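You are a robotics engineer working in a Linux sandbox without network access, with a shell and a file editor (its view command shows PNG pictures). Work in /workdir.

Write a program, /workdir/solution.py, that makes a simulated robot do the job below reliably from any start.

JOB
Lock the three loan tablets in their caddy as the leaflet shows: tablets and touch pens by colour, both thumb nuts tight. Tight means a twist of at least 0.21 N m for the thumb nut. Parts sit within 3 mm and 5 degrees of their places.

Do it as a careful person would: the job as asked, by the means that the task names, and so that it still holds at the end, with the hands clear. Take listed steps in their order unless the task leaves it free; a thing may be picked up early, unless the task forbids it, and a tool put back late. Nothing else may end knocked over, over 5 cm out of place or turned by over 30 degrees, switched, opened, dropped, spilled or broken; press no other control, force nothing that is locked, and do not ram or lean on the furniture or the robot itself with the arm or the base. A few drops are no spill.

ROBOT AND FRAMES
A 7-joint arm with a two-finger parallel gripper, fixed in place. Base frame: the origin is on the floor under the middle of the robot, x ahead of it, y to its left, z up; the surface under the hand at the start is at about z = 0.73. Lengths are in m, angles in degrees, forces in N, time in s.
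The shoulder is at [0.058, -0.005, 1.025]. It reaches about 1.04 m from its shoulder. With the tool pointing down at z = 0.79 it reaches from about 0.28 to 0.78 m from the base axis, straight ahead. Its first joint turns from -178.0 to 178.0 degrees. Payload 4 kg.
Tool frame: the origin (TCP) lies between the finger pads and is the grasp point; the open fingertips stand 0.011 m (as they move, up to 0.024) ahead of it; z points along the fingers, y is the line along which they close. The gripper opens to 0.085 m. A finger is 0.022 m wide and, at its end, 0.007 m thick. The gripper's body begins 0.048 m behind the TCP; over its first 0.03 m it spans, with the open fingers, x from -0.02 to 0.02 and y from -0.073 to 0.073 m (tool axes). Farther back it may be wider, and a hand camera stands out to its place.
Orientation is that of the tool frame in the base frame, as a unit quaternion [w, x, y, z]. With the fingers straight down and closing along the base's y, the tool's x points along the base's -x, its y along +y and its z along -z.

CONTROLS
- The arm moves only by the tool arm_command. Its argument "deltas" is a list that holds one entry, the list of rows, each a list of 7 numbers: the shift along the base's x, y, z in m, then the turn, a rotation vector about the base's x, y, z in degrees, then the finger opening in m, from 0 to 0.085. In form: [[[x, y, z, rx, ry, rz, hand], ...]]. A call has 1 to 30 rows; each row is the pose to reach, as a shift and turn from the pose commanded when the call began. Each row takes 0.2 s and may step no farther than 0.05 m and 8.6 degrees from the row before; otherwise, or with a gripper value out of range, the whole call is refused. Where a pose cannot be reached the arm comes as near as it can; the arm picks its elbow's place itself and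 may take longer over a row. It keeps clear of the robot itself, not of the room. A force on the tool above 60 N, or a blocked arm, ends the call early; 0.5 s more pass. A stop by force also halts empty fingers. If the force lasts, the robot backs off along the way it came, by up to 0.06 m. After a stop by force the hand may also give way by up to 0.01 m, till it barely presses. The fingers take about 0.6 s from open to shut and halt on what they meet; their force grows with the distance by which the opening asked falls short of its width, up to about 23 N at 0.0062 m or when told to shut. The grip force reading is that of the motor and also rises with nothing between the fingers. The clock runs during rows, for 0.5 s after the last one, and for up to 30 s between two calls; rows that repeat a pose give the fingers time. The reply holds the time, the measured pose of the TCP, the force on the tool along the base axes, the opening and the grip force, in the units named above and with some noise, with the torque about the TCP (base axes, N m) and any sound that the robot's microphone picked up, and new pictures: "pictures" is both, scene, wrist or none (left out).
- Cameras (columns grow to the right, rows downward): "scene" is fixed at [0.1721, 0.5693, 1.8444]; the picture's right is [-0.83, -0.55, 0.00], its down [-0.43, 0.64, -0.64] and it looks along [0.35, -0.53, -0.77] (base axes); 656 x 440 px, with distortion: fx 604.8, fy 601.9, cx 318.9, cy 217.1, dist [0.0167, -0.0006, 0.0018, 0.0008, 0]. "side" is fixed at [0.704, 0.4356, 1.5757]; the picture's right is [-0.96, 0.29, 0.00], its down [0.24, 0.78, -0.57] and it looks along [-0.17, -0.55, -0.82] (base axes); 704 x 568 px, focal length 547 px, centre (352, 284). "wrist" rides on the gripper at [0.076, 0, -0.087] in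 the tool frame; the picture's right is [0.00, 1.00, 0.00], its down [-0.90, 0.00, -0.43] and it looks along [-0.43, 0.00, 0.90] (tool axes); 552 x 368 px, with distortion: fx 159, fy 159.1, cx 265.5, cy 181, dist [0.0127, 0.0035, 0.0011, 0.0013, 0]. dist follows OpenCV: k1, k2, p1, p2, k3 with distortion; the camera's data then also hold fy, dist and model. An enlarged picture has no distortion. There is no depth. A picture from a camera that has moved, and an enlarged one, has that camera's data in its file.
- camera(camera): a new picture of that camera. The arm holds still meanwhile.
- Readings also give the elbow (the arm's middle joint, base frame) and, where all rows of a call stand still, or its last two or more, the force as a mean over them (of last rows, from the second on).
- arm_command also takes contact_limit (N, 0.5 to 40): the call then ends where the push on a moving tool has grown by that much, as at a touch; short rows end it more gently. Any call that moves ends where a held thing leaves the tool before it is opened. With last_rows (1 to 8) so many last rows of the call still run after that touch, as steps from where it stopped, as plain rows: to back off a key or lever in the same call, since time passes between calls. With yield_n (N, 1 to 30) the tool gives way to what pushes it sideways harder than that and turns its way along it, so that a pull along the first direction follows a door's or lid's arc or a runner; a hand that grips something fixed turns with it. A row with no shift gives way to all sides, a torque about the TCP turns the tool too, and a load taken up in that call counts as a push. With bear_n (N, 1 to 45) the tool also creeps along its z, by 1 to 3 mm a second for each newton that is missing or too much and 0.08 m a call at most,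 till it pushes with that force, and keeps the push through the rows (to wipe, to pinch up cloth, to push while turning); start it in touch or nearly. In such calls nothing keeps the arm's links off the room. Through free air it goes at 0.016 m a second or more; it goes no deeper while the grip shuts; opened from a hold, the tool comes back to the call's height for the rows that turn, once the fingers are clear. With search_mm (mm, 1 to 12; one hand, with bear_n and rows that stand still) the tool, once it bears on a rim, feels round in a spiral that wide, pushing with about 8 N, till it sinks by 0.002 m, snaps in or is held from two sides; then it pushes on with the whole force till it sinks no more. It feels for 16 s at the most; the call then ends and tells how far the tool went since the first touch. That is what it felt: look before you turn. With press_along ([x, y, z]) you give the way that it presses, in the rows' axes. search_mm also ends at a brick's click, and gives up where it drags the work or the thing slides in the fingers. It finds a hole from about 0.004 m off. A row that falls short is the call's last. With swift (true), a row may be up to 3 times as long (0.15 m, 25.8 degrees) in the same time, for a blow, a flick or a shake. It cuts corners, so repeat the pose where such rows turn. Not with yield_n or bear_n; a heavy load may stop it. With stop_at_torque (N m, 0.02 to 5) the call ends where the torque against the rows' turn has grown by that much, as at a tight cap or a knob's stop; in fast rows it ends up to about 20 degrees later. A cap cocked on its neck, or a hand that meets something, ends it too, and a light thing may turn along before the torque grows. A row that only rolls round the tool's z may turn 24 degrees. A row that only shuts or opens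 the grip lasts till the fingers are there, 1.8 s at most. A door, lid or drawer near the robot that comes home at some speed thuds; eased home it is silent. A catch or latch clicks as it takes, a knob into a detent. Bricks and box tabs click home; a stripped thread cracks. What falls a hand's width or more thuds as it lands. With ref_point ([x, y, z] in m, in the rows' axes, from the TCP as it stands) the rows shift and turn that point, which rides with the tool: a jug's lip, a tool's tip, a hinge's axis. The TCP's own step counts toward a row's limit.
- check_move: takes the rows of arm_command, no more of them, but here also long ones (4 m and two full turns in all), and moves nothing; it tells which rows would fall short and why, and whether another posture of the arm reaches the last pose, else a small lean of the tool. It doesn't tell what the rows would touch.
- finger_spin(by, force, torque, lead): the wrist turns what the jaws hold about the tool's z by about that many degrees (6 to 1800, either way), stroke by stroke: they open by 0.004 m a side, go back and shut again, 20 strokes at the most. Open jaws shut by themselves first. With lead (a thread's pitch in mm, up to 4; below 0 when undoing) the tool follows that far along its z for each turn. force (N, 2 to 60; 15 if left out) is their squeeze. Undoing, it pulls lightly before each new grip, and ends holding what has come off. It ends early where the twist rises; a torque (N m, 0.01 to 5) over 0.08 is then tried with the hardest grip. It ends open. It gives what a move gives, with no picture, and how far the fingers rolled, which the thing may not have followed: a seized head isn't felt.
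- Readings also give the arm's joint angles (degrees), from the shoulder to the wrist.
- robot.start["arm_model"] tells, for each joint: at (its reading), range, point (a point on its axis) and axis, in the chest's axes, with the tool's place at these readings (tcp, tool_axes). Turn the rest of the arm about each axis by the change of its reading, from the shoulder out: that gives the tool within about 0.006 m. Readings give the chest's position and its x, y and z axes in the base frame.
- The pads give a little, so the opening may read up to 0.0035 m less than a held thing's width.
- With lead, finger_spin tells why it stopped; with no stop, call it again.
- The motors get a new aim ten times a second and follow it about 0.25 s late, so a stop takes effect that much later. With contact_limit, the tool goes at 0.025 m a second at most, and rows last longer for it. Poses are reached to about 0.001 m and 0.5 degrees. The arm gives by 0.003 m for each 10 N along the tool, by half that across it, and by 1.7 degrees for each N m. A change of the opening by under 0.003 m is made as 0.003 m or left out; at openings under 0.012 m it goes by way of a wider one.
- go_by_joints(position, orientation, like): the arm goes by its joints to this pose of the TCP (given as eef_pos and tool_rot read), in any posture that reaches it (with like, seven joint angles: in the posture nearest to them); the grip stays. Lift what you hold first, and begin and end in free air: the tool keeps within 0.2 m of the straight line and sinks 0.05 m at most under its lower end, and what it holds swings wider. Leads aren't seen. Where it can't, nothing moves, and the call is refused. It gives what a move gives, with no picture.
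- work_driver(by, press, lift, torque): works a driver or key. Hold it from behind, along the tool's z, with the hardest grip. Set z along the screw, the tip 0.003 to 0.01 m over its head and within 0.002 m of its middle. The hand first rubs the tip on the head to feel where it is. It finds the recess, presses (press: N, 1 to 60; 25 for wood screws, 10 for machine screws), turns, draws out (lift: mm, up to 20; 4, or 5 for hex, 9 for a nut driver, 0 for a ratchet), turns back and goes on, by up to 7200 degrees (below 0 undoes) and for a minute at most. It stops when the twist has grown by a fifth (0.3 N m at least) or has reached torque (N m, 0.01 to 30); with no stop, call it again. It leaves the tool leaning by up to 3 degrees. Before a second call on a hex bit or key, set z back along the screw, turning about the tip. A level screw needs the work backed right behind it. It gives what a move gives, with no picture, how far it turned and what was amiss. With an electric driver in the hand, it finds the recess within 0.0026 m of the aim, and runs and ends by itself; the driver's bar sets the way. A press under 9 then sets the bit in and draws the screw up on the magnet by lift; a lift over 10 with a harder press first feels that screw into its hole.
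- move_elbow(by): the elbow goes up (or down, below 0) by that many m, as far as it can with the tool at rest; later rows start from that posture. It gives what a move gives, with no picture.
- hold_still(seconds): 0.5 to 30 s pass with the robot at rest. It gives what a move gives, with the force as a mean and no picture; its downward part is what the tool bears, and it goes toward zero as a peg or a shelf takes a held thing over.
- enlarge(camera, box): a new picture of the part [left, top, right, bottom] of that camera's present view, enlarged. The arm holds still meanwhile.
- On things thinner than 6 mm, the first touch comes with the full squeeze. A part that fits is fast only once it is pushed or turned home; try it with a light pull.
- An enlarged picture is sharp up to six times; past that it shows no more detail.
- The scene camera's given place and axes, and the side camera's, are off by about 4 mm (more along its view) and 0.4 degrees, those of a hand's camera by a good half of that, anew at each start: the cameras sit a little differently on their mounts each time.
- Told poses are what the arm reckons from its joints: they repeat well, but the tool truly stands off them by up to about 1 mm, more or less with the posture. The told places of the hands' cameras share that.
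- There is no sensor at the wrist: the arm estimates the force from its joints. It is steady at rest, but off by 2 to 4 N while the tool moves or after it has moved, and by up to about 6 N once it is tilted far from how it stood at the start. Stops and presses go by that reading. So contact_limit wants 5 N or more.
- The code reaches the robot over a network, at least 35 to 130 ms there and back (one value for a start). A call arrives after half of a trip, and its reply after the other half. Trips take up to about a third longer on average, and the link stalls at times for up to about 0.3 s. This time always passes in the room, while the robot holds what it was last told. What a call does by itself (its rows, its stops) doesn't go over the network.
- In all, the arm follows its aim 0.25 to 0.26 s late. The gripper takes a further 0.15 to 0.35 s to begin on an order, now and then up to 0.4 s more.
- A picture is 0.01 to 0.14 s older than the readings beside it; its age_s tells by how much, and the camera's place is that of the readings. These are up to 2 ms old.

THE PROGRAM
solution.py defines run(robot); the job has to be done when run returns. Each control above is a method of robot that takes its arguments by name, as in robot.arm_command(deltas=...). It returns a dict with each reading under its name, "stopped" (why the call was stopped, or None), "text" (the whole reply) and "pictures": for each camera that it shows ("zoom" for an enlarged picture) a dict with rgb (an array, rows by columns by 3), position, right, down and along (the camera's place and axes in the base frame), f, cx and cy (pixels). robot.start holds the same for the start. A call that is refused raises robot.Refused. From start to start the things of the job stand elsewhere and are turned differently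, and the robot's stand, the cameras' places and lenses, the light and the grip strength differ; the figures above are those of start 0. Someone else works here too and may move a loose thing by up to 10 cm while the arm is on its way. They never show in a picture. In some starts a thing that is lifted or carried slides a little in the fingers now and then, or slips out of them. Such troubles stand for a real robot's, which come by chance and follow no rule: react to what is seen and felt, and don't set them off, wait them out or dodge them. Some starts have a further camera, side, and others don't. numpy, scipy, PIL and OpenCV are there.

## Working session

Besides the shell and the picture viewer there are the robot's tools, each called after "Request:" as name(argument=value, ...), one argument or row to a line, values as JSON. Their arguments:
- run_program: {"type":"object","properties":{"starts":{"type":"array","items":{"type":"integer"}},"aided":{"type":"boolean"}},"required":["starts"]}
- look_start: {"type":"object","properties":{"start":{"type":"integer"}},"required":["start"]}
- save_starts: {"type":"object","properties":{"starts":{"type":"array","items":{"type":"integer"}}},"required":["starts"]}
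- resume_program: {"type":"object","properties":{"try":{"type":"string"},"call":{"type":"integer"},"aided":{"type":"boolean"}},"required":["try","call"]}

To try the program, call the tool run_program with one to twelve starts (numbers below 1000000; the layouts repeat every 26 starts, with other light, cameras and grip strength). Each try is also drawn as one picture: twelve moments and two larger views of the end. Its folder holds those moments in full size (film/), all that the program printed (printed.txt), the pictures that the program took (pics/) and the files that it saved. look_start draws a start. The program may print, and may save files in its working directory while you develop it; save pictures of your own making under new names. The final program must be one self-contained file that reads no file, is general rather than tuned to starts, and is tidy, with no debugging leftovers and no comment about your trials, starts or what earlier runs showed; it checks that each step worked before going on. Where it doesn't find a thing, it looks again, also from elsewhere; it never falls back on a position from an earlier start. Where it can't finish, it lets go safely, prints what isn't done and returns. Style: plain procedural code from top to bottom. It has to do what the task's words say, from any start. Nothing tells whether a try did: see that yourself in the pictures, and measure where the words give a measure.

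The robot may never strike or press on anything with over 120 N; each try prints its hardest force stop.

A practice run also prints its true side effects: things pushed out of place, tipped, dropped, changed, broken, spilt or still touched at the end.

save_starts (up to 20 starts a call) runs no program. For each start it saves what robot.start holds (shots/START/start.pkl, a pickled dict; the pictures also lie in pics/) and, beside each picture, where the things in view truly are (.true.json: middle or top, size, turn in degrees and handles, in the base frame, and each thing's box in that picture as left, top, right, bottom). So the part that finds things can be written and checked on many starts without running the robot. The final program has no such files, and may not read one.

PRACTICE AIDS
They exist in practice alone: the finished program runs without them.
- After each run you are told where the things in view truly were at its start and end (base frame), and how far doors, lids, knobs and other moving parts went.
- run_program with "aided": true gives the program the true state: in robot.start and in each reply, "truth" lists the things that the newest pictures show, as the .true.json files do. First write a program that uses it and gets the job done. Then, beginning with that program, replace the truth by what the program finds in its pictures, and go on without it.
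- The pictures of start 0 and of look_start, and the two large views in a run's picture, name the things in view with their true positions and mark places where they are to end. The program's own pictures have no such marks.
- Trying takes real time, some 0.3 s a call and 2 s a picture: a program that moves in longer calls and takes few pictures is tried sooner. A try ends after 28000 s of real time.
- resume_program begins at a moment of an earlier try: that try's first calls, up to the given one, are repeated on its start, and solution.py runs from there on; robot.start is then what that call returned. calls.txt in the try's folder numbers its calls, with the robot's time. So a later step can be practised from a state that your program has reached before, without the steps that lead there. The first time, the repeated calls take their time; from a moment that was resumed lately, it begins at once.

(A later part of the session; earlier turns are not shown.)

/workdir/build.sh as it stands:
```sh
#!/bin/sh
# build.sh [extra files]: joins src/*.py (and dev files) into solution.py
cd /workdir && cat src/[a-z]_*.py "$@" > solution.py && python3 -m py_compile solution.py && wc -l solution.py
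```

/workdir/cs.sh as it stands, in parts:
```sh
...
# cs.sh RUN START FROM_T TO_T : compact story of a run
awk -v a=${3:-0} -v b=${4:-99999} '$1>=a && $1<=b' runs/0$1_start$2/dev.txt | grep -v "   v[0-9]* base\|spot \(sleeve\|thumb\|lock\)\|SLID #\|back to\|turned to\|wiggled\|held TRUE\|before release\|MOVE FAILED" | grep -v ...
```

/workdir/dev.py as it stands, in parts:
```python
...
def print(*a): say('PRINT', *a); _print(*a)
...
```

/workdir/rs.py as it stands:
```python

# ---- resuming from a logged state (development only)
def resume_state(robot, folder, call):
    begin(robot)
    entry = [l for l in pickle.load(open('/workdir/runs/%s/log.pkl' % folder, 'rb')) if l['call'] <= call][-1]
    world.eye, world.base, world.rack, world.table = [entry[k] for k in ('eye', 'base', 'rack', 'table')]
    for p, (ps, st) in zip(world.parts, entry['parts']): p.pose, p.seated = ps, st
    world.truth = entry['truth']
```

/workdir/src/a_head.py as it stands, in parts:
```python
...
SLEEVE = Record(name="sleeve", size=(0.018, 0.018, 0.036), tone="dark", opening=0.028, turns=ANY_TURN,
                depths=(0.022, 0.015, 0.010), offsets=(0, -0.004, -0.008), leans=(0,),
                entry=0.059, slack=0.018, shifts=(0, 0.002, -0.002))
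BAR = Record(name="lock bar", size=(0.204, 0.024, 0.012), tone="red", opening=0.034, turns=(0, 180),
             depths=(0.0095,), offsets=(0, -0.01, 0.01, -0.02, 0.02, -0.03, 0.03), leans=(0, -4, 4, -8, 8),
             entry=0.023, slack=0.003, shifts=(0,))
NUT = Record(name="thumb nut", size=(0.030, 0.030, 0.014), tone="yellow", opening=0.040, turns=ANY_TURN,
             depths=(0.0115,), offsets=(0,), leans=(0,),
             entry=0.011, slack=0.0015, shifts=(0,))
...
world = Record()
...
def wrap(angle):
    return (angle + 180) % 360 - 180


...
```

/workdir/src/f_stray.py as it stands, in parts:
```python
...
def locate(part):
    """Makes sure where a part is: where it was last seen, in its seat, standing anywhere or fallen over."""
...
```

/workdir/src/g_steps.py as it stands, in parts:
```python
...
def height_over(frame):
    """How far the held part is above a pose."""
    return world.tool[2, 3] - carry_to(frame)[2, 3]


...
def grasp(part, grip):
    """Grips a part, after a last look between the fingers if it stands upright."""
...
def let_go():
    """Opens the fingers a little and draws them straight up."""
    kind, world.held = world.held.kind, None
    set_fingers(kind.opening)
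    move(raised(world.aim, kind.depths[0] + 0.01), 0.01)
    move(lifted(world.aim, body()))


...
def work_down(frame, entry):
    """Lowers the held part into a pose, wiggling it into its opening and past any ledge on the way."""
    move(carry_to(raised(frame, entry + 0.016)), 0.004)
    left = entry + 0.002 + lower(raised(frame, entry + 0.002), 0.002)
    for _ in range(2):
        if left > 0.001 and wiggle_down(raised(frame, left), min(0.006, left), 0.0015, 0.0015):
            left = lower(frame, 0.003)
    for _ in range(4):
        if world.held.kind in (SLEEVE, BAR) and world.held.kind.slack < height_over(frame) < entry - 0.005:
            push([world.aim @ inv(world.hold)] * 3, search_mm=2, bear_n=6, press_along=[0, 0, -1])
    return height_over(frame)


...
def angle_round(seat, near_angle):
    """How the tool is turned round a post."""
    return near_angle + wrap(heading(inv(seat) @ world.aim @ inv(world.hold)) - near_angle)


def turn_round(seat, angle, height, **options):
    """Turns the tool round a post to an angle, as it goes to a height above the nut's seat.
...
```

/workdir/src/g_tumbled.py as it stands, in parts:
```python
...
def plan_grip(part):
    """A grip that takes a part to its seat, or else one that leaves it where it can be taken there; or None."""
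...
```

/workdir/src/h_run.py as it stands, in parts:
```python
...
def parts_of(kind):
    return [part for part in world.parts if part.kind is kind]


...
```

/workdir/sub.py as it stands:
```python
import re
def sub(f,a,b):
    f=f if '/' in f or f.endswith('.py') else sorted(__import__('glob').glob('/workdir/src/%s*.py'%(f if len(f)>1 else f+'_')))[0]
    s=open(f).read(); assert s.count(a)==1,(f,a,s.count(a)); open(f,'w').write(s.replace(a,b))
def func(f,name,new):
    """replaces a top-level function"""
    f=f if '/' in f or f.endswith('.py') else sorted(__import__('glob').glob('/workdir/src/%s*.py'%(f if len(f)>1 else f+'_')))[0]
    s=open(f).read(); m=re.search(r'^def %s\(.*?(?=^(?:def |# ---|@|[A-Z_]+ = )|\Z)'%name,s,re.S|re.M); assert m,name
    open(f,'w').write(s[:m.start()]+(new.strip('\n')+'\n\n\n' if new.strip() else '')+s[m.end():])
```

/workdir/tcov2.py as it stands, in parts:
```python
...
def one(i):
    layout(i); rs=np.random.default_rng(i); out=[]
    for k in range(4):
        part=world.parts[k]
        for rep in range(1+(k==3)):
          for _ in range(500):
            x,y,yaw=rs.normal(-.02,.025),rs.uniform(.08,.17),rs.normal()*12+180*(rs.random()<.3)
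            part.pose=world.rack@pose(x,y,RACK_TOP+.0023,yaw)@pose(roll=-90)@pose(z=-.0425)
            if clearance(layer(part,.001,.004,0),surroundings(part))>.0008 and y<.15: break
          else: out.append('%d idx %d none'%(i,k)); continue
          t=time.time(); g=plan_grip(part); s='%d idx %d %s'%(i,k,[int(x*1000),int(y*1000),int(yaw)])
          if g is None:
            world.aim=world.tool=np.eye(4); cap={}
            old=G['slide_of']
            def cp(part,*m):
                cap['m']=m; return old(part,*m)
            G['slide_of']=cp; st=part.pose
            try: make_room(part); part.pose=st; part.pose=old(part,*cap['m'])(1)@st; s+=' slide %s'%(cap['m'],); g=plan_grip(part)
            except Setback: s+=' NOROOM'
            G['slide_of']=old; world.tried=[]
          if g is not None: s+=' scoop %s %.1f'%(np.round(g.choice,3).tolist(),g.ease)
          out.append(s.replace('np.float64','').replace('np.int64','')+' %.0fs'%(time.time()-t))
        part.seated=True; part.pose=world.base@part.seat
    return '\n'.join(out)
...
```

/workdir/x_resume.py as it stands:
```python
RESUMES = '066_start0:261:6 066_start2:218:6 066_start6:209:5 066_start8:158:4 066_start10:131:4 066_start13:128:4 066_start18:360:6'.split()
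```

```bash
cd /workdir && export OMP_NUM_THREADS=1 OPENBLAS_NUM_THREADS=1; cat /tmp/e1.txt; timeout 280 python3 ttab.py all | cut -c1-150; timeout 280 python3 tstray.py 038_start1 | cut -c1-150
```

```text
066_start0 6 v66 tilt 90 | [ 0.9  1.1 -1.2] tilt 91 sh 0.73 su 0.60 | [ 0.9  1.  -1.3] tilt 89 sh 0.72 su 0.60 19s
066_start1 5 v45 tilt 96 | [ 2.1  1.5 -0.1] tilt 81 sh 0.67 su 0.55 | [ 2.1  1.5 -0.1] tilt 81 sh 0.67 su 0.55 28s
066_start10 4 v35 tilt 12 | [ 0.7 -0.2  0.4] tilt 12 sh 0.87 su 0.56 | [ 0.6 -0.3  0.4] tilt 168 sh 0.87 su 0.56 20s
066_start13 4 v33 tilt 13 | [1.4 0.5 0.1] tilt 12 sh 0.87 su 0.59 | [1.4 0.5 0.1] tilt 12 sh 0.86 su 0.59 22s
066_start18 4 v36 tilt 11 | [13.7 -3.7 15.9] tilt 172 sh 0.51 su 0.23 | [13.7 -3.6 15.9] tilt 172 sh 0.51 su 0.22 21s
066_start18 5 v75 tilt 15 | [ 0.1 -1.6  0.7] tilt 15 sh 0.87 su 0.56 | [ 0.2 -1.6  0.7] tilt 15 sh 0.87 su 0.56 33s
066_start18 6 v115 tilt 18 | [-0.3 -1.1  2.2] tilt 18 sh 0.77 su 0.46 | [-0.3 -1.1  2.2] tilt 162 sh 0.77 su 0.46 27s
066_start2 6 v51 tilt 83 | [ 3.7 -0.3 -1.4] tilt 96 sh 0.60 su 0.52 | [ 3.7 -0.3 -1.4] tilt 96 sh 0.60 su 0.52 29s
066_start6 5 v48 tilt 28 | [ 1.8  0.2 -0.3] tilt 153 sh 0.59 su 0.38 | [ 1.8  0.2 -0.3] tilt 153 sh 0.59 su 0.38 19s
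066_start8 4 v37 tilt 90 | [-0.2  1.8 -0.7] tilt 91 sh 0.77 su 0.58 | [-0.2  1.8 -0.7] tilt 91 sh 0.77 su 0.58 15s
038_start1 divider tilt 90: | [ 0.   1.2 -0.7] tilt 88 sh 0.85 su 0.67 | [ -15.2 -389.2    6.4] tilt 77 sh 0.63 su 0.24 24s
038_start1 touch pen tilt 6: | [ 0.7  1.1 -1.2] tilt 6 sh 0.83 su 0.39 | [-317.6  239.     6.9] tilt 107 sh 0.24 su 0.08 11s
038_start1 sleeve tilt 0: | [-0.1  0.6 -0.5] tilt 179 sh 0.97 su 0.97 | [-96.1 323.2 -12.4] tilt 139 sh 0.41 su 0.31 17s
038_start1 thumb nut tilt 180: | [ 1.9  1.1 -4.3] tilt 40 sh 0.78 su 0.78 | [ 188.3 -180.6   20.9] tilt 44 sh 0.49 su 0.15 11s
038_start11 divider tilt 90: | [0.  0.6 0.1] tilt 90 sh 0.93 su 0.73 | [ -93.  -349.     4.6] tilt 82 sh 0.44 su 0.13 17s
038_start11 touch pen tilt 3: | [ 1.  -0.1 13.6] tilt 178 sh 0.70 su 0.42 | [  33.6 -331.8  -18.7] tilt 28 sh 0.36 su 0.07 6s
038_start11 thumb nut tilt 180: | [ 0.8  1.1 -0. ] tilt 177 sh 0.89 su 0.89 | [-243.8 -233.8   16.1] tilt 112 sh 0.64 su 0.18 10s
038_start12 tablet tilt 0: | [0.7 0.5 0.4] tilt 0 sh 0.90 su 0.56 | [0.6 0.5 0.4] tilt 180 sh 0.90 su 0.55 18s
038_start12 touch pen tilt 13: | [ 0.3  1.1 -1.8] tilt 13 sh 0.81 su 0.47 7s
038_start12 sleeve tilt 0: | [ 0.2 -0.1 -0.5] tilt 0 sh 1.00 su 1.00 | [-63.8 120.   14.9] tilt 87 sh 0.33 su 0.32 17s
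038_start13 divider tilt 90: | [ 0.1  0.7 -1.2] tilt 89 sh 0.97 su 0.78 | [-453.5   43.2  -29.5] tilt 92 sh 0.76 su 0.15 24s
038_start13 touch pen tilt 3: | [ 0.7  1.  -3. ] tilt 3 sh 0.56 su 0.38 | [-144.1 -275.4  -18.8] tilt 44 sh 0.48 su 0.19 15s
038_start13 sleeve tilt 0: | [ 0.2  0.7 -1. ] tilt 1 sh 0.81 su 0.73 | [-253.8  241.1  -12.1] tilt 113 sh 0.53 su 0.40 16s
038_start13 thumb nut tilt 90: | [-273.3 -248.4   11.3] tilt 45 sh 0.35 su 0.27 | [ 11.   -3.  -12.8] tilt 56 sh 0.99 su 0.15 11s
```

```bash
cd /workdir && pkill -f teq.py; cat /tmp/e1.txt; sh build.sh dev.py
```

```text
2256 solution.py
```

Request:
run_program(
  starts=[296,297,298,299,300,301,302,303,304,305,306,307],
  aided=false,
)

```text
start 296: the program ran to its end; ended at 1655 s after 614 calls; force stops 0; side effects: none; picture: runs/075_start296/film.png
truly, at the start (base frame, m): caddy base middle [0.68, 0.25, 0.815], turned -66.0 degrees; loan tablet middle [0.511, 0.486, 0.803], turned -45.0 degrees; loan tablet middle [0.488, 0.509, 0.803], turned -45.0 degrees; loan tablet middle [0.465, 0.532, 0.803], turned -45.0 degrees; divider middle [0.442, 0.555, 0.776], turned -45.0 degrees; divider middle [0.423, 0.574, 0.776], turned -45.0 degrees; divider middle [0.404, 0.593, 0.776], turned -45.0 degrees; divider middle [0.385, 0.612, 0.776], turned -45.0 degrees; touch pen middle [0.361, 0.672, 0.789], turned -45.0 degrees; touch pen middle [0.389, 0.7, 0.789], turned -45.0 degrees; touch pen middle [0.417, 0.728, 0.789], turned -45.0 degrees; lock bar middle [0.585, 0.416, 0.736], turned 47.0 degrees; spacer sleeve middle [0.356, 0.399, 0.748], turned -151.0 degrees; spacer sleeve middle [0.328, 0.446, 0.748], turned 137.0 degrees; thumb nut middle [0.39,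 0.244, 0.737], turned 142.0 degrees; thumb nut middle [0.514, 0.426, 0.737], turned 55.0 degrees
truly, at the end (base frame, m): caddy base middle [0.68, 0.25, 0.815], turned -66.0 degrees; loan tablet middle [0.693, 0.256, 0.805], turned -66.0 degrees; loan tablet middle [0.71, 0.219, 0.805], turned -66.0 degrees; loan tablet middle [0.677, 0.292, 0.805], turned -66.0 degrees; divider middle [0.685, 0.274, 0.778], turned -66.0 degrees; divider middle [0.701, 0.238, 0.778], turned -66.0 degrees; divider middle [0.668, 0.311, 0.778], turned -66.0 degrees; divider middle [0.717, 0.201, 0.778], turned -66.0 degrees; touch pen middle [0.593, 0.167, 0.791], turned -81.0 degrees; touch pen middle [0.56, 0.24, 0.791], turned -81.0 degrees; touch pen middle [0.576, 0.203, 0.791], turned -65.0 degrees; lock bar middle [0.693, 0.257, 0.882], turned -66.0 degrees; spacer sleeve middle [0.729, 0.176, 0.858], turned 162.0 degrees; spacer sleeve middle [0.657, 0.337, 0.858], turned 100.0 degrees; thumb nut middle [0.657, 0.336, 0.895], turned 139.0 degrees; thumb nut middle [0.729, 0.176, 0.895], turned 101.0 degrees
Done: the tablets are locked in their caddy.

start 297: the program ran to its end; ended at 1765 s after 656 calls; force stops 0; side effects: none; picture: runs/075_start297/film.png
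truly, at the start (base frame, m): caddy base middle [0.557, -0.118, 0.815], turned -97.0 degrees; loan tablet middle [0.605, 0.183, 0.803], turned -90.0 degrees; loan tablet middle [0.605, 0.215, 0.803], turned -90.0 degrees; loan tablet middle [0.605, 0.248, 0.803], turned -90.0 degrees; divider middle [0.605, 0.28, 0.776], turned -90.0 degrees; divider middle [0.605, 0.307, 0.776], turned -90.0 degrees; divider middle [0.605, 0.334, 0.776], turned -90.0 degrees; divider middle [0.605, 0.361, 0.776], turned -90.0 degrees; touch pen middle [0.63, 0.42, 0.789], turned -90.0 degrees; touch pen middle [0.67, 0.42, 0.789], turned -90.0 degrees; touch pen middle [0.71, 0.42, 0.789], turned -90.0 degrees; lock bar middle [0.537, 0.037, 0.736], turned 3.0 degrees; spacer sleeve middle [0.365, -0.049, 0.748], turned -28.0 degrees; spacer sleeve middle [0.441, 0.336, 0.748], turned -55.0 degrees; thumb nut middle [0.357, 0.034, 0.737], turned -124.0 degrees; thumb nut middle [0.673, 0.058, 0.737], turned 5.0 degrees
truly, at the end (base frame, m): caddy base middle [0.558, -0.119, 0.815], turned -97.0 degrees; loan tablet middle [0.572, -0.12, 0.805], turned -98.0 degrees; loan tablet middle [0.566, -0.16, 0.805], turned -98.0 degrees; loan tablet middle [0.576, -0.081, 0.805], turned -97.0 degrees; divider middle [0.575, -0.101, 0.778], turned -98.0 degrees; divider middle [0.569, -0.14, 0.778], turned -97.0 degrees; divider middle [0.579, -0.061, 0.778], turned -97.0 degrees; divider middle [0.564, -0.18, 0.778], turned -97.0 degrees; touch pen middle [0.44, -0.143, 0.791], turned -128.0 degrees; touch pen middle [0.45, -0.064, 0.791], turned 52.0 degrees; touch pen middle [0.445, -0.104, 0.791], turned -128.0 degrees; lock bar middle [0.572, -0.12, 0.882], turned -97.0 degrees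; spacer sleeve middle [0.583, -0.033, 0.858], turned -66.0 degrees; spacer sleeve middle [0.561, -0.208, 0.858], turned -124.0 degrees; thumb nut middle [0.561, -0.208, 0.895], turned -135.0 degrees; thumb nut middle [0.583, -0.033, 0.895], turned 9.0 degrees
pink touch pen: the arm was stopped on its way (stopped in row 8: the held thing left the tool; the commanded pose is now the measured one)
Done: the tablets are locked in their caddy.

start 298: the program ran to its end; ended at 1798 s after 655 calls; force stops 0; side effects: none; picture: runs/075_start298/film.png
truly, at the start (base frame, m): caddy base middle [0.529, -0.148, 0.815], turned -92.0 degrees; loan tablet middle [0.605, 0.133, 0.803], turned -90.0 degrees; loan tablet middle [0.605, 0.165, 0.803], turned -90.0 degrees; loan tablet middle [0.605, 0.198, 0.803], turned -90.0 degrees; divider middle [0.605, 0.23, 0.776], turned -90.0 degrees; divider middle [0.605, 0.257, 0.776], turned -90.0 degrees; divider middle [0.605, 0.284, 0.776], turned -90.0 degrees; divider middle [0.605, 0.311, 0.776], turned -90.0 degrees; touch pen middle [0.63, 0.37, 0.789], turned -90.0 degrees; touch pen middle [0.67, 0.37, 0.789], turned -90.0 degrees; touch pen middle [0.71, 0.37, 0.789], turned -90.0 degrees; lock bar middle [0.527, 0.004, 0.736], turned -2.0 degrees; spacer sleeve middle [0.416, 0.306, 0.748], turned 99.0 degrees; spacer sleeve middle [0.724, 0.011, 0.748], turned -133.0 degrees; thumb nut middle [0.352, -0.005, 0.737], turned -142.0 degrees; thumb nut middle [0.576, 0.074, 0.737], turned 155.0 degrees
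truly, at the end (base frame, m): caddy base middle [0.529, -0.147, 0.815], turned -92.0 degrees; loan tablet middle [0.543, -0.148, 0.805], turned -92.0 degrees; loan tablet middle [0.541, -0.188, 0.805], turned -92.0 degrees; loan tablet middle [0.544, -0.108, 0.805], turned -92.0 degrees; divider middle [0.543, -0.128, 0.778], turned -92.0 degrees; divider middle [0.542, -0.168, 0.778], turned -92.0 degrees; divider middle [0.545, -0.088, 0.778], turned -92.0 degrees; divider middle [0.54, -0.208, 0.778], turned -92.0 degrees; touch pen middle [0.414, -0.182, 0.791], turned -123.0 degrees; touch pen middle [0.417, -0.103, 0.791], turned -138.0 degrees; touch pen middle [0.415, -0.142, 0.791], turned -125.0 degrees; lock bar middle [0.543, -0.148, 0.882], turned -92.0 degrees; spacer sleeve middle [0.546, -0.06, 0.858], turned 52.0 degrees; spacer sleeve middle [0.539, -0.235, 0.858], turned -165.0 degrees; thumb nut middle [0.546, -0.06, 0.895], turned -140.0 degrees; thumb nut middle [0.539, -0.236, 0.895], turned 111.0 degrees
Done: the tablets are locked in their caddy.

start 299: the program ran to its end; ended at 1689 s after 630 calls; force stops 0; side effects: none; picture: runs/075_start299/film.png
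truly, at the start (base frame, m): caddy base middle [0.656, -0.109, 0.815], turned -91.0 degrees; loan tablet middle [0.655, 0.183, 0.803], turned -90.0 degrees; loan tablet middle [0.655, 0.215, 0.803], turned -90.0 degrees; loan tablet middle [0.655, 0.248, 0.803], turned -90.0 degrees; divider middle [0.655, 0.28, 0.776], turned -90.0 degrees; divider middle [0.655, 0.307, 0.776], turned -90.0 degrees; divider middle [0.655, 0.334, 0.776], turned -90.0 degrees; divider middle [0.655, 0.361, 0.776], turned -90.0 degrees; touch pen middle [0.68, 0.42, 0.789], turned -90.0 degrees; touch pen middle [0.72, 0.42, 0.789], turned -90.0 degrees; touch pen middle [0.76, 0.42, 0.789], turned -90.0 degrees; lock bar middle [0.703, 0.034, 0.736], turned 2.0 degrees; spacer sleeve middle [0.605, 0.416, 0.748], turned 63.0 degrees; spacer sleeve middle [0.614, 0.127, 0.748], turned -135.0 degrees; thumb nut middle [0.529, 0.126, 0.737], turned 39.0 degrees; thumb nut middle [0.536, 0.068, 0.737], turned -92.0 degrees
truly, at the end (base frame, m): caddy base middle [0.656, -0.108, 0.815], turned -91.0 degrees; loan tablet middle [0.67, -0.108, 0.805], turned -91.0 degrees; loan tablet middle [0.669, -0.149, 0.805], turned -91.0 degrees; loan tablet middle [0.67, -0.069, 0.805], turned -91.0 degrees; divider middle [0.67, -0.088, 0.778], turned -91.0 degrees; divider middle [0.669, -0.128, 0.778], turned -91.0 degrees; divider middle [0.67, -0.048, 0.778], turned -91.0 degrees; divider middle [0.669, -0.168, 0.778], turned -91.0 degrees; touch pen middle [0.542, -0.147, 0.791], turned -120.0 degrees; touch pen middle [0.542, -0.067, 0.791], turned -120.0 degrees; touch pen middle [0.541, -0.107, 0.791], turned -105.0 degrees; lock bar middle [0.669, -0.109, 0.882], turned -91.0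 degrees; spacer sleeve middle [0.669, -0.196, 0.858], turned 16.0 degrees; spacer sleeve middle [0.671, -0.02, 0.858], turned -155.0 degrees; thumb nut middle [0.671, -0.02, 0.895], turned 32.0 degrees; thumb nut middle [0.669, -0.196, 0.895], turned -105.0 degrees
Done: the tablets are locked in their caddy.

start 300: the program ran to its end; ended at 1836 s after 667 calls; force stops 0; side effects: none; picture: runs/075_start300/film.png
truly, at the start (base frame, m): caddy base middle [0.619, -0.227, 0.815], turned -85.0 degrees; loan tablet middle [0.605, 0.083, 0.803], turned -90.0 degrees; loan tablet middle [0.605, 0.115, 0.803], turned -90.0 degrees; loan tablet middle [0.605, 0.148, 0.803], turned -90.0 degrees; divider middle [0.605, 0.18, 0.776], turned -90.0 degrees; divider middle [0.605, 0.207, 0.776], turned -90.0 degrees; divider middle [0.605, 0.234, 0.776], turned -90.0 degrees; divider middle [0.605, 0.261, 0.776], turned -90.0 degrees; touch pen middle [0.63, 0.32, 0.789], turned -90.0 degrees; touch pen middle [0.67, 0.32, 0.789], turned -90.0 degrees; touch pen middle [0.71, 0.32, 0.789], turned -90.0 degrees; lock bar middle [0.347, -0.109, 0.736], turned -105.0 degrees; spacer sleeve middle [0.46, 0.092, 0.748], turned 105.0 degrees; spacer sleeve middle [0.76, 0.302, 0.748], turned -162.0 degrees; thumb nut middle [0.431, -0.007, 0.737], turned 101.0 degrees; thumb nut middle [0.615, -0.001, 0.737], turned 102.0 degrees
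truly, at the end (base frame, m): caddy base middle [0.619, -0.227, 0.815], turned -85.0 degrees; loan tablet middle [0.633, -0.226, 0.805], turned -85.0 degrees; loan tablet middle [0.637, -0.265, 0.805], turned -85.0 degrees; loan tablet middle [0.629, -0.186, 0.805], turned -85.0 degrees; divider middle [0.631, -0.206, 0.778], turned -85.0 degrees; divider middle [0.634, -0.245, 0.778], turned -85.0 degrees; divider middle [0.627, -0.166, 0.778], turned -85.0 degrees; divider middle [0.638, -0.285, 0.778], turned -85.0 degrees; touch pen middle [0.509, -0.277, 0.791], turned -115.0 degrees; touch pen middle [0.502, -0.197, 0.791], turned -130.0 degrees; touch pen middle [0.505, -0.236, 0.791], turned -115.0 degrees; lock bar middle [0.633, -0.226, 0.882], turned -85.0 degrees; spacer sleeve middle [0.641, -0.313, 0.858], turned 64.0 degrees; spacer sleeve middle [0.626, -0.138, 0.858], turned 157.0 degrees; thumb nut middle [0.625, -0.138, 0.895], turned 97.0 degrees; thumb nut middle [0.641, -0.313, 0.895], turned 81.0 degrees
thumb nut: it is no longer where it was
Done: the tablets are locked in their caddy.

start 301: the program ran to its end; ended at 2102 s after 736 calls; force stops 0; side effects: none; picture: runs/075_start301/film.png
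truly, at the start (base frame, m): caddy base middle [0.525, -0.494, 0.815], turned -99.0 degrees; loan tablet middle [0.605, -0.217, 0.803], turned -90.0 degrees; loan tablet middle [0.605, -0.185, 0.803], turned -90.0 degrees; loan tablet middle [0.605, -0.152, 0.803], turned -90.0 degrees; divider middle [0.605, -0.12, 0.776], turned -90.0 degrees; divider middle [0.605, -0.093, 0.776], turned -90.0 degrees; divider middle [0.605, -0.066, 0.776], turned -90.0 degrees; divider middle [0.605, -0.039, 0.776], turned -90.0 degrees; touch pen middle [0.63, 0.02, 0.789], turned -90.0 degrees; touch pen middle [0.67, 0.02, 0.789], turned -90.0 degrees; touch pen middle [0.71, 0.02, 0.789], turned -90.0 degrees; lock bar middle [0.459, -0.325, 0.736], turned 5.0 degrees; spacer sleeve middle [0.858, 0.036, 0.748], turned -175.0 degrees; spacer sleeve middle [0.36, -0.156, 0.748], turned 80.0 degrees; thumb nut middle [0.421, -0.237, 0.737], turned -68.0 degrees; thumb nut middle [0.62, -0.312, 0.737], turned -21.0 degrees
truly, at the end (base frame, m): caddy base middle [0.522, -0.488, 0.815], turned -102.0 degrees; loan tablet middle [0.537, -0.491, 0.805], turned -102.0 degrees; loan tablet middle [0.528, -0.53, 0.805], turned -102.0 degrees; loan tablet middle [0.544, -0.451, 0.805], turned -102.0 degrees; divider middle [0.54, -0.471, 0.778], turned -102.0 degrees; divider middle [0.532, -0.51, 0.778], turned -102.0 degrees; divider middle [0.549, -0.432, 0.778], turned -102.0 degrees; divider middle [0.524, -0.55, 0.778], turned -102.0 degrees; touch pen middle [0.403, -0.504, 0.791], turned -102.0 degrees; touch pen middle [0.419, -0.426, 0.791], turned -115.0 degrees; touch pen middle [0.411, -0.465, 0.791], turned -102.0 degrees; lock bar middle [0.536, -0.491,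 0.882], turned -102.0 degrees; spacer sleeve middle [0.554, -0.405, 0.858], turned 126.0 degrees; spacer sleeve middle [0.518, -0.577, 0.858], turned -81.0 degrees; thumb nut middle [0.554, -0.404, 0.895], turned -70.0 degrees; thumb nut middle [0.518, -0.577, 0.895], turned -42.0 degrees
lock bar: it does not go in
Done: the tablets are locked in their caddy.

start 302: the program ran to its end; ended at 1907 s after 722 calls; force stops 0; side effects: none; picture: runs/075_start302/film.png
truly, at the start (base frame, m): caddy base middle [0.586, -0.032, 0.815], turned -79.0 degrees; loan tablet middle [0.605, 0.233, 0.803], turned -90.0 degrees; loan tablet middle [0.605, 0.265, 0.803], turned -90.0 degrees; loan tablet middle [0.605, 0.298, 0.803], turned -90.0 degrees; divider middle [0.605, 0.33, 0.776], turned -90.0 degrees; divider middle [0.605, 0.357, 0.776], turned -90.0 degrees; divider middle [0.605, 0.384, 0.776], turned -90.0 degrees; divider middle [0.605, 0.411, 0.776], turned -90.0 degrees; touch pen middle [0.63, 0.47, 0.789], turned -90.0 degrees; touch pen middle [0.67, 0.47, 0.789], turned -90.0 degrees; touch pen middle [0.71, 0.47, 0.789], turned -90.0 degrees; lock bar middle [0.607, 0.155, 0.736], turned -2.0 degrees; spacer sleeve middle [0.362, 0.32, 0.748], turned -59.0 degrees; spacer sleeve middle [0.595, 0.447, 0.748], turned 127.0 degrees; thumb nut middle [0.426, 0.226, 0.737], turned 112.0 degrees; thumb nut middle [0.395, 0.157, 0.737], turned -88.0 degrees
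truly, at the end (base frame, m): caddy base middle [0.586, -0.03, 0.815], turned -78.0 degrees; loan tablet middle [0.6, -0.028, 0.805], turned -78.0 degrees; loan tablet middle [0.608, -0.067, 0.805], turned -78.0 degrees; loan tablet middle [0.592, 0.011, 0.805], turned -78.0 degrees; divider middle [0.596, -0.008, 0.778], turned -78.0 degrees; divider middle [0.604, -0.047, 0.778], turned -78.0 degrees; divider middle [0.588, 0.031, 0.778], turned -78.0 degrees; divider middle [0.612, -0.087, 0.778], turned -78.0 degrees; touch pen middle [0.483, -0.092, 0.791], turned -122.0 degrees; touch pen middle [0.467, -0.014, 0.791], turned -138.0 degrees; touch pen middle [0.475, -0.053, 0.791], turned -95.0 degrees; lock bar middle [0.6, -0.028, 0.882], turned -78.0 degrees; spacer sleeve middle [0.582, 0.059, 0.858], turned -93.0 degrees; spacer sleeve middle [0.618, -0.114, 0.858], turned 8.0 degrees; thumb nut middle [0.618, -0.114, 0.895], turned 50.0 degrees; thumb nut middle [0.582, 0.059, 0.895], turned -95.0 degrees
sleeve: the arm was stopped on its way (stopped in row 7: the held thing left the tool; the commanded pose is now the measured one)
thumb nut: the arm was stopped on its way (stopped in row 9: the held thing left the tool; the commanded pose is now the measured one)
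thumb nut: it did not come up between the fingers
Done: the tablets are locked in their caddy.

start 303: the program ran to its end; ended at 1690 s after 628 calls; force stops 0; side effects: none; picture: runs/075_start303/film.png
truly, at the start (base frame, m): caddy base middle [0.685, -0.126, 0.815], turned -90.0 degrees; loan tablet middle [0.655, 0.133, 0.803], turned -90.0 degrees; loan tablet middle [0.655, 0.165, 0.803], turned -90.0 degrees; loan tablet middle [0.655, 0.198, 0.803], turned -90.0 degrees; divider middle [0.655, 0.23, 0.776], turned -90.0 degrees; divider middle [0.655, 0.257, 0.776], turned -90.0 degrees; divider middle [0.655, 0.284, 0.776], turned -90.0 degrees; divider middle [0.655, 0.311, 0.776], turned -90.0 degrees; touch pen middle [0.68, 0.37, 0.789], turned -90.0 degrees; touch pen middle [0.72, 0.37, 0.789], turned -90.0 degrees; touch pen middle [0.76, 0.37, 0.789], turned -90.0 degrees; lock bar middle [0.393, -0.067, 0.736], turned -113.0 degrees; spacer sleeve middle [0.427, 0.286, 0.748], turned -51.0 degrees; spacer sleeve middle [0.576, 0.361, 0.748], turned -63.0 degrees; thumb nut middle [0.557, 0.015, 0.737], turned -100.0 degrees; thumb nut middle [0.684, 0.078, 0.737], turned -6.0 degrees
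truly, at the end (base frame, m): caddy base middle [0.686, -0.126, 0.815], turned -90.0 degrees; loan tablet middle [0.7, -0.126, 0.805], turned -90.0 degrees; loan tablet middle [0.7, -0.166, 0.805], turned -90.0 degrees; loan tablet middle [0.699, -0.086, 0.805], turned -90.0 degrees; divider middle [0.7, -0.106, 0.778], turned -90.0 degrees; divider middle [0.7, -0.146, 0.778], turned -90.0 degrees; divider middle [0.7, -0.066, 0.778], turned -90.0 degrees; divider middle [0.699, -0.186, 0.778], turned -90.0 degrees; touch pen middle [0.572, -0.165, 0.791], turned -121.0 degrees; touch pen middle [0.572, -0.085, 0.791], turned -136.0 degrees; touch pen middle [0.572, -0.125, 0.791], turned -121.0 degrees; lock bar middle [0.7, -0.126, 0.882], turned 90.0 degrees; spacer sleeve middle [0.701, -0.038, 0.858], turned -97.0 degrees; spacer sleeve middle [0.699, -0.214, 0.858], turned -108.0 degrees; thumb nut middle [0.699, -0.214, 0.895], turned -154.0 degrees; thumb nut middle [0.7, -0.038, 0.895], turned 1.0 degrees
Done: the tablets are locked in their caddy.

start 304: the program ran to its end; ended at 1678 s after 625 calls; force stops 0; side effects: none; picture: runs/075_start304/film.png
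truly, at the start (base frame, m): caddy base middle [0.267, -0.657, 0.815], turned -130.0 degrees; loan tablet middle [0.487, -0.44, 0.803], turned -135.0 degrees; loan tablet middle [0.51, -0.417, 0.803], turned -135.0 degrees; loan tablet middle [0.532, -0.394, 0.803], turned -135.0 degrees; divider middle [0.555, -0.371, 0.776], turned -135.0 degrees; divider middle [0.574, -0.352, 0.776], turned -135.0 degrees; divider middle [0.594, -0.333, 0.776], turned -135.0 degrees; divider middle [0.613, -0.314, 0.776], turned -135.0 degrees; touch pen middle [0.672, -0.29, 0.789], turned -135.0 degrees; touch pen middle [0.7, -0.318, 0.789], turned -135.0 degrees; touch pen middle [0.728, -0.346, 0.789], turned -135.0 degrees; lock bar middle [0.332, -0.502, 0.736], turned -50.0 degrees; spacer sleeve middle [0.675, -0.476, 0.748], turned 174.0 degrees; spacer sleeve middle [0.768, -0.484, 0.748], turned -100.0 degrees; thumb nut middle [0.218, -0.335, 0.737], turned -102.0 degrees; thumb nut middle [0.445, -0.528, 0.737], turned -124.0 degrees
truly, at the end (base frame, m): caddy base middle [0.268, -0.656, 0.815], turned -131.0 degrees; loan tablet middle [0.279, -0.665, 0.805], turned -131.0 degrees; loan tablet middle [0.252, -0.696, 0.805], turned -131.0 degrees; loan tablet middle [0.304, -0.635, 0.805], turned -131.0 degrees; divider middle [0.291, -0.65, 0.778], turned -131.0 degrees; divider middle [0.265, -0.68, 0.778], turned -131.0 degrees; divider middle [0.317, -0.62, 0.778], turned -131.0 degrees; divider middle [0.239, -0.711, 0.778], turned -131.0 degrees; touch pen middle [0.156, -0.612, 0.791], turned -146.0 degrees; touch pen middle [0.208, -0.552, 0.791], turned -161.0 degrees; touch pen middle [0.181, -0.582, 0.791], turned -145.0 degrees; lock bar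 middle [0.278, -0.666, 0.882], turned -131.0 degrees; spacer sleeve middle [0.221, -0.732, 0.858], turned 133.0 degrees; spacer sleeve middle [0.335, -0.599, 0.858], turned -64.0 degrees; thumb nut middle [0.336, -0.599, 0.895], turned -103.0 degrees; thumb nut middle [0.221, -0.732, 0.895], turned -128.0 degrees
Done: the tablets are locked in their caddy.

start 305: the program ran to its end; ended at 1674 s after 633 calls; force stops 0; side effects: none; picture: runs/075_start305/film.png
truly, at the start (base frame, m): caddy base middle [0.629, -0.184, 0.815], turned -90.0 degrees; loan tablet middle [0.655, 0.133, 0.803], turned -90.0 degrees; loan tablet middle [0.655, 0.165, 0.803], turned -90.0 degrees; loan tablet middle [0.655, 0.198, 0.803], turned -90.0 degrees; divider middle [0.655, 0.23, 0.776], turned -90.0 degrees; divider middle [0.655, 0.257, 0.776], turned -90.0 degrees; divider middle [0.655, 0.284, 0.776], turned -90.0 degrees; divider middle [0.655, 0.311, 0.776], turned -90.0 degrees; touch pen middle [0.68, 0.37, 0.789], turned -90.0 degrees; touch pen middle [0.72, 0.37, 0.789], turned -90.0 degrees; touch pen middle [0.76, 0.37, 0.789], turned -90.0 degrees; lock bar middle [0.683, -0.012, 0.736], turned -169.0 degrees; spacer sleeve middle [0.573, 0.073, 0.748], turned 163.0 degrees; spacer sleeve middle [0.413, 0.128, 0.748], turned -74.0 degrees; thumb nut middle [0.485, -0.033, 0.737], turned -138.0 degrees; thumb nut middle [0.504, 0.04, 0.737], turned -71.0 degrees
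truly, at the end (base frame, m): caddy base middle [0.629, -0.184, 0.815], turned -90.0 degrees; loan tablet middle [0.643, -0.184, 0.805], turned -90.0 degrees; loan tablet middle [0.643, -0.224, 0.805], turned -90.0 degrees; loan tablet middle [0.643, -0.144, 0.805], turned -90.0 degrees; divider middle [0.643, -0.164, 0.778], turned -90.0 degrees; divider middle [0.642, -0.204, 0.778], turned -90.0 degrees; divider middle [0.643, -0.124, 0.778], turned -90.0 degrees; divider middle [0.642, -0.244, 0.778], turned -90.0 degrees; touch pen middle [0.515, -0.224, 0.791], turned -121.0 degrees; touch pen middle [0.515, -0.144, 0.791], turned -135.0 degrees; touch pen middle [0.514, -0.184, 0.791], turned -122.0 degrees; lock bar middle [0.643, -0.185, 0.882], turned 90.0 degrees; spacer sleeve middle [0.644, -0.096, 0.858], turned 134.0 degrees; spacer sleeve middle [0.642, -0.272, 0.858], turned -119.0 degrees; thumb nut middle [0.643, -0.272, 0.895], turned -163.0 degrees; thumb nut middle [0.643, -0.096, 0.895], turned -74.0 degrees
Done: the tablets are locked in their caddy.

start 306: the program ran to its end; ended at 1707 s after 629 calls; force stops 0; side effects: none; picture: runs/075_start306/film.png
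truly, at the start (base frame, m): caddy base middle [0.61, -0.18, 0.815], turned -85.0 degrees; loan tablet middle [0.655, 0.133, 0.803], turned -90.0 degrees; loan tablet middle [0.655, 0.165, 0.803], turned -90.0 degrees; loan tablet middle [0.655, 0.198, 0.803], turned -90.0 degrees; divider middle [0.655, 0.23, 0.776], turned -90.0 degrees; divider middle [0.655, 0.257, 0.776], turned -90.0 degrees; divider middle [0.655, 0.284, 0.776], turned -90.0 degrees; divider middle [0.655, 0.311, 0.776], turned -90.0 degrees; touch pen middle [0.68, 0.37, 0.789], turned -90.0 degrees; touch pen middle [0.72, 0.37, 0.789], turned -90.0 degrees; touch pen middle [0.76, 0.37, 0.789], turned -90.0 degrees; lock bar middle [0.698, 0.0, 0.736], turned 164.0 degrees; spacer sleeve middle [0.546, 0.082, 0.748], turned -83.0 degrees; spacer sleeve middle [0.807, 0.133, 0.748], turned -124.0 degrees; thumb nut middle [0.378, -0.083, 0.737], turned -57.0 degrees; thumb nut middle [0.65, 0.074, 0.737], turned 101.0 degrees
truly, at the end (base frame, m): caddy base middle [0.611, -0.18, 0.815], turned -85.0 degrees; loan tablet middle [0.625, -0.179, 0.805], turned -85.0 degrees; loan tablet middle [0.628, -0.218, 0.805], turned -85.0 degrees; loan tablet middle [0.621, -0.139, 0.805], turned -85.0 degrees; divider middle [0.623, -0.159, 0.778], turned -85.0 degrees; divider middle [0.626, -0.199, 0.778], turned -85.0 degrees; divider middle [0.619, -0.119, 0.778], turned -85.0 degrees; divider middle [0.63, -0.239, 0.778], turned -85.0 degrees; touch pen middle [0.501, -0.231, 0.791], turned -115.0 degrees; touch pen middle [0.494, -0.151, 0.791], turned -130.0 degrees; touch pen middle [0.498, -0.191, 0.791], turned -115.0 degrees; lock bar middle [0.625, -0.179, 0.882], turned 95.0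 degrees; spacer sleeve middle [0.617, -0.091, 0.858], turned -110.0 degrees; spacer sleeve middle [0.633, -0.267, 0.858], turned -148.0 degrees; thumb nut middle [0.617, -0.091, 0.895], turned -45.0 degrees; thumb nut middle [0.633, -0.267, 0.895], turned 89.0 degrees
Done: the tablets are locked in their caddy.

start 307: the program ran to its end; ended at 1653 s after 621 calls; force stops 0; side effects: none; picture: runs/075_start307/film.png
truly, at the start (base frame, m): caddy base middle [0.58, -0.17, 0.815], turned -91.0 degrees; loan tablet middle [0.605, 0.133, 0.803], turned -90.0 degrees; loan tablet middle [0.605, 0.165, 0.803], turned -90.0 degrees; loan tablet middle [0.605, 0.198, 0.803], turned -90.0 degrees; divider middle [0.605, 0.23, 0.776], turned -90.0 degrees; divider middle [0.605, 0.257, 0.776], turned -90.0 degrees; divider middle [0.605, 0.284, 0.776], turned -90.0 degrees; divider middle [0.605, 0.311, 0.776], turned -90.0 degrees; touch pen middle [0.63, 0.37, 0.789], turned -90.0 degrees; touch pen middle [0.67, 0.37, 0.789], turned -90.0 degrees; touch pen middle [0.71, 0.37, 0.789], turned -90.0 degrees; lock bar middle [0.608, 0.035, 0.736], turned -1.0 degrees; spacer sleeve middle [0.559, 0.394, 0.748], turned -142.0 degrees; spacer sleeve middle [0.435, 0.211, 0.748], turned 100.0 degrees; thumb nut middle [0.412, 0.114, 0.737], turned 48.0 degrees; thumb nut middle [0.514, -0.026, 0.737], turned -72.0 degrees
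truly, at the end (base frame, m): caddy base middle [0.58, -0.17, 0.815], turned -91.0 degrees; loan tablet middle [0.594, -0.17, 0.805], turned -92.0 degrees; loan tablet middle [0.593, -0.21, 0.805], turned -92.0 degrees; loan tablet middle [0.595, -0.13, 0.805], turned -92.0 degrees; divider middle [0.595, -0.15, 0.778], turned -91.0 degrees; divider middle [0.593, -0.19, 0.778], turned -92.0 degrees; divider middle [0.595, -0.11, 0.778], turned -91.0 degrees; divider middle [0.592, -0.23, 0.778], turned -92.0 degrees; touch pen middle [0.466, -0.207, 0.791], turned -121.0 degrees; touch pen middle [0.467, -0.127, 0.791], turned -136.0 degrees; touch pen middle [0.467, -0.167, 0.791], turned -121.0 degrees; lock bar middle [0.594, -0.171, 0.882], turned -92.0 degrees; spacer sleeve middle [0.596, -0.082, 0.858], turned 171.0 degrees; spacer sleeve middle [0.592, -0.259, 0.858], turned 36.0 degrees; thumb nut middle [0.596, -0.082, 0.895], turned 38.0 degrees; thumb nut middle [0.592, -0.258, 0.895], turned -99.0 degrees
Done: the tablets are locked in their caddy.
```

```bash
cd /workdir; awk '/INSTALL lock bar/{f=1} /INSTALL thumb/{f=0} f' runs/075_start301/dev.txt | sed 's/np.float64//g; s/the commanded pose.*//' | cut -c1-210 | head -70
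```

```text
1115.3 INSTALL lock bar None [0. 0.] call 426
1118.3    v98 lock bar [-0.  -0.   0.  -0.1] 0.97 
1118.3   grip (0, 0.0095, 0, 0) 0 180 ease 3.8
1124.1    v99 lock bar [ 0.9  0.   0.  -0.1] 0.83 
1130.3   taken gap 0.024 hold [ 0.6  0.  -0.4] F 33.7 call 434
1144.4    v100 base [-0.5 -0.6  0.3 -0. ] 0.98
1144.4    held  q [-38.8, 66.1, 55.4, 18.9, -50.6, 102.5, -44.3]
1149.4    lowered, left -0.6 [-0.1  0.2] F [0.1, 1.2, -2.7] call 441
1156.0    wiggled, left 0.7 True [1.8, 0.8, -1.6]
1158.1    #443 arm_command ["stopped in row 7: the force on the tool changed by as much as was asked; 
1158.1    lowered, left 16.6 [-0.4 -0.2] F [1.2, -0.6, -1.1] call 443
1164.8    wiggled, left 0.1 True [0.4, 2.9, -1.4]
1167.0    lowered, left 4.3 [-0.4  0.1] F [1.2, 3.8, 5.0] call 445
1183.8    #446 arm_command ['mean force: [-0.04, -1.64, 4.32]', 'the tool went since the first touch: [0.0002, 0.0015, -0.0002]']
1200.7    #447 arm_command ['mean force: [-0.1, -1.46, 2.97]', 'the tool went since the first touch: [-0.0029, 0.0018, -0.0002]']
1217.5    #448 arm_command ['mean force: [-0.16, -1.11, 3.72]', 'the tool went since the first touch: [0.0004, 0.0002, -0.0002]']
1221.3    #449 arm_command ['mean force: [-3.24, -1.11, 4.15]', 'the tool went since the first touch: [-0.0019, 0.0013, 0.0]', 'stopped in row 3: it sank and bears again, or is held from two sides; 
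1221.3 PRINT lock bar: it does not go in
1231.4   PUT BACK
1249.7    #459 arm_command ["stopped in row 18: the force on the tool changed by as much as was asked; 
1249.7    lowered, left 6.5 [-0.1 -0.3] F [-0.2, -1.2, -0.2] call 459
1265.0    v101 lock bar [-1.7 -0.6  0.   0.3] 0.97 
1278.5    v102 stray lock bar [-146.5 -141.4    5.2] axis [-0.2  3.3 57.2] 0.85 0.85 
1278.5   grip (0, 0.0095, 0, 0) 0 180 ease 3.8
1286.5    v106 lock bar [ 0.1  0.6  0.  -0.2] 0.84 
1292.5   taken gap 0.024 hold [-0.1  0.  -0.2] F 34.3 call 480
1306.7    v107 base [-3.8  3.7  0.1 -2.9] 0.88
1306.7    held  q [-42.8, 63.9, 22.6, 18.8, -20.3, 98.7, -49.0]
1312.0    lowered, left -0.2 [-0.4  0.3] F [0.6, -0.8, -0.8] call 487
1318.7    wiggled, left -0.0 True [-1.0, 0.1, -0.3]
1321.1    #489 arm_command ["stopped in row 9: the force on the tool changed by as much as was asked; 
1321.1    lowered, left 12.4 [-0.2  0.3] F [0.2, 1.1, 0.0] call 489
1327.8    wiggled, left 0.3 True [2.3, 0.5, 0.7]
1329.7    lowered, left 0.5 [-0.4 -0.7] F [0.7, 0.5, 0.2] call 491
1329.7    before release 
1334.4    after release 
1339.5    v108 base [ 0.1  0.4 -0.1  0. ] 0.98
1339.5    v109 lock bar [-1.7  0.1  0.4  0.1] 0.78 
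```

```bash
cd /workdir && cat x_resume.py res.sh; cat xfall.py; for s in 290 292 294 295; do tail -1 runs/074_start$s/calls.txt; done
```

```text
RESUMES = '066_start0:261:6 066_start2:218:6 066_start6:209:5 066_start8:158:4 066_start10:131:4 066_start13:128:4 066_start18:360:6'.split()
#!/bin/sh
# res.sh "folder:call:index ..." [file]: builds a program that installs one part from any of these resumed moments
echo "RESUMES = '$1'.split()" > /workdir/x_resume.py
sh /workdir/build.sh dev.py rs.py x_resume.py ${2:-x.py}


# ---- practice only: opens the fingers during a carry
PLAN = {'divider': (0.5, 2.5, 7), 'tablet': (0, 0, 0), 'touch pen': (0.6, 2.5, 16), 'sleeve': (0.5, 2.5, 16), 'lock bar': (0.8, 2.5, 16), 'thumb nut': (0.6, 2.5, 16)}
FALL = Record(when=None, done=set(), rng=None)
def _arm(r, part, g):
    if FALL.rng is None: FALL.rng = np.random.default_rng(int(np.sum(world.robot.start['pictures']['wrist']['rgb'][::7, ::7].astype(int))))
    chance, a, b = PLAN[part.kind.name]
    FALL.when = None
    if id(part) not in FALL.done and not part.seated and FALL.rng.random() < chance: FALL.when = world.clock + FALL.rng.uniform(a, b); FALL.t0 = world.clock
    FALL.done.add(id(part))
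spy('grasp', _arm)
_send = send
def send(poses, bound=False, **options):
    part = world.held
    if part is None or part.seated or FALL.when is None or world.clock + 0.2 * len(poses) < FALL.when or options: return _send(poses, bound, **options)
    k = max(0, int((FALL.when - world.clock) / 0.2)); FALL.when = None
    poses = list(poses)[:k + 4]
    rows = [[*(f - world.aim)[:3, 3], *turn_between(world.aim, f), part.kind.size[1] + 0.004 if i >= min(k, len(poses) - 2) else 0.0] for i, f in enumerate(poses)]
    note(world.robot.arm_command(deltas=[np.array(rows).tolist()])); world.aim = world.tool
    _send([world.aim] * 5)
    _print('FALL', name_of(part), 'idx', [p is part for p in world.parts].index(True), 'call', world.robot.n, 't %.1f' % (world.clock - FALL.t0))
    say('FALL', name_of(part), 'call', world.robot.n, apply(inv(world.rack), world.tool[:3, 3]) * 1000)
    return 'the held thing left the tool'
604 1646.7 s enlarge
678 1779.9 s enlarge
755 2099.6 s enlarge
657 1787.0 s enlarge
```

```bash
cd /workdir && cat rs.py x.py; cat tnut.py | head -30
```

```text
# ---- resuming from a logged state (development only)
def resume_state(robot, folder, call):
    begin(robot)
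    entry = [l for l in pickle.load(open('/workdir/runs/%s/log.pkl' % folder, 'rb')) if l['call'] <= call][-1]
    world.eye, world.base, world.rack, world.table = [entry[k] for k in ('eye', 'base', 'rack', 'table')]
    for p, (ps, st) in zip(world.parts, entry['parts']): p.pose, p.seated = ps, st
    world.truth = entry['truth']
def _run(robot):
    def when(spec):
        folder, call, _ = spec.split(':')
        return float(open('/workdir/runs/%s/calls.txt' % folder).read().split('\n')[int(call) - 1].split()[1])
    folder, call, index = min(RESUMES, key=lambda spec: abs(when(spec) - robot.start['clock'])).split(':'); call, index = int(call), int(index)
    resume_state(robot, folder, call)
    part = world.parts[index]
    if part.pose is None:
        part.pose = [l['parts'][index][0] for l in pickle.load(open('/workdir/runs/%s/log.pkl' % folder, 'rb')) if l['parts'][index][0] is not None and l['call'] <= call][-1]
    L = pickle.load(open('/workdir/runs/%s/log.pkl' % folder, 'rb'))
    part.home = [l['parts'][index][0] for l in L if l['parts'][index][0] is not None][0] if index > 3 else world.rack @ pose(0, RACK_DIVIDERS[0], RACK_FLOOR)
    part.fell = pose(*world.tool[:3, 3], heading(world.tool) + 180 * (part.home[:3, 0] @ direction(heading(world.tool)) < 0))
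    install(part)
    print('installed', robot.n)
from tgeo import *
def case(i):
    out='%2d'%i
    for k in (13,14):
        layout(i)
        for p in world.parts[:k]: p.seated=True
        p=world.parts[k]; p.pose=p.pose@pose(z=.014,roll=180); out+=' || %s r%.2f'%(np.round(apply(inv(world.rack),p.pose[:3,3])[:2]*1000),radius(p.pose[:3,3]))
        for step in range(2):
            t=time.time(); g=plan_grip(p)
            if g is None: out+=' | '+plan(p)[:30]; break
            low=[apply(f@g.hold,gripper_points(0.03))[:,2].min()-TABLE for f in (p.pose,g.stand)]
            p.pose=settle(NUT,g.stand)
            out+=' | t%d e%.1f'%(g.choice[0],g.ease)
    return out
with Pool(2) as P:
    for o in P.imap(case,range(26)): print(o,flush=True)
```

```bash
cd /workdir && python3 - <<'EOF'
from sub import *
sub('a_','''entry=0.023, slack=0.003, shifts=(0,))''','''entry=0.023, slack=0.0075, shifts=(0,))''')
sub('g_steps','''    for _ in range(4):
        if world.held.kind in (SLEEVE, BAR) and world.held.kind.slack < height_over(frame) < entry - 0.005:
''','''    hanging = {SLEEVE.name: SLEEVE.slack, BAR.name: 0.003}.get(world.held.kind.name, np.inf)
    for _ in range(4):
        if hanging < height_over(frame) < entry - 0.005:
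''')
EOF
cat > x_check.py <<'EOF'

def _run(robot):
    def when(spec):
        folder, call, _ = spec.split(':')
        return float(open('/workdir/runs/%s/calls.txt' % folder).read().split('\n')[int(call) - 1].split()[1])
    folder, call, index = min(RESUMES, key=lambda spec: abs(when(spec) - robot.start['clock'])).split(':')
    resume_state(robot, folder, int(call))
    for part in parts_of(NUT):
        part.rise = 0
        locate(part)
        grasp(part, plan_grip(part))
        seat = world.base @ part.seat
        def state():
            r = robot.hold_still(seconds=1.5)
            n = [t for t in robot.camera(camera='wrist')['truth'] + robot.camera(camera='scene')['truth'] if t['name'] == 'thumb nut' and norm(t['centre'] - seat[:3, 3]) < 0.03]
            return r['ft_torque'][2], n[0]['yaw'] if n else np.nan
        a0 = angle_round(seat, world.grip.seat); t0, y0 = state(); out = []
        for step in range(3, 34, 3):
            turn_round(seat, a0 - step, 0); t, y = state(); out.append('%.2f/%.0f' % (t - t0, wrap(y - y0)))
        print('nut: twist/true turn', *out)
        let_go()
EOF
sh res.sh "074_start290:604:0 074_start292:678:0 074_start294:755:0 074_start295:657:0" x_check.py
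```

```text
2287 solution.py
```

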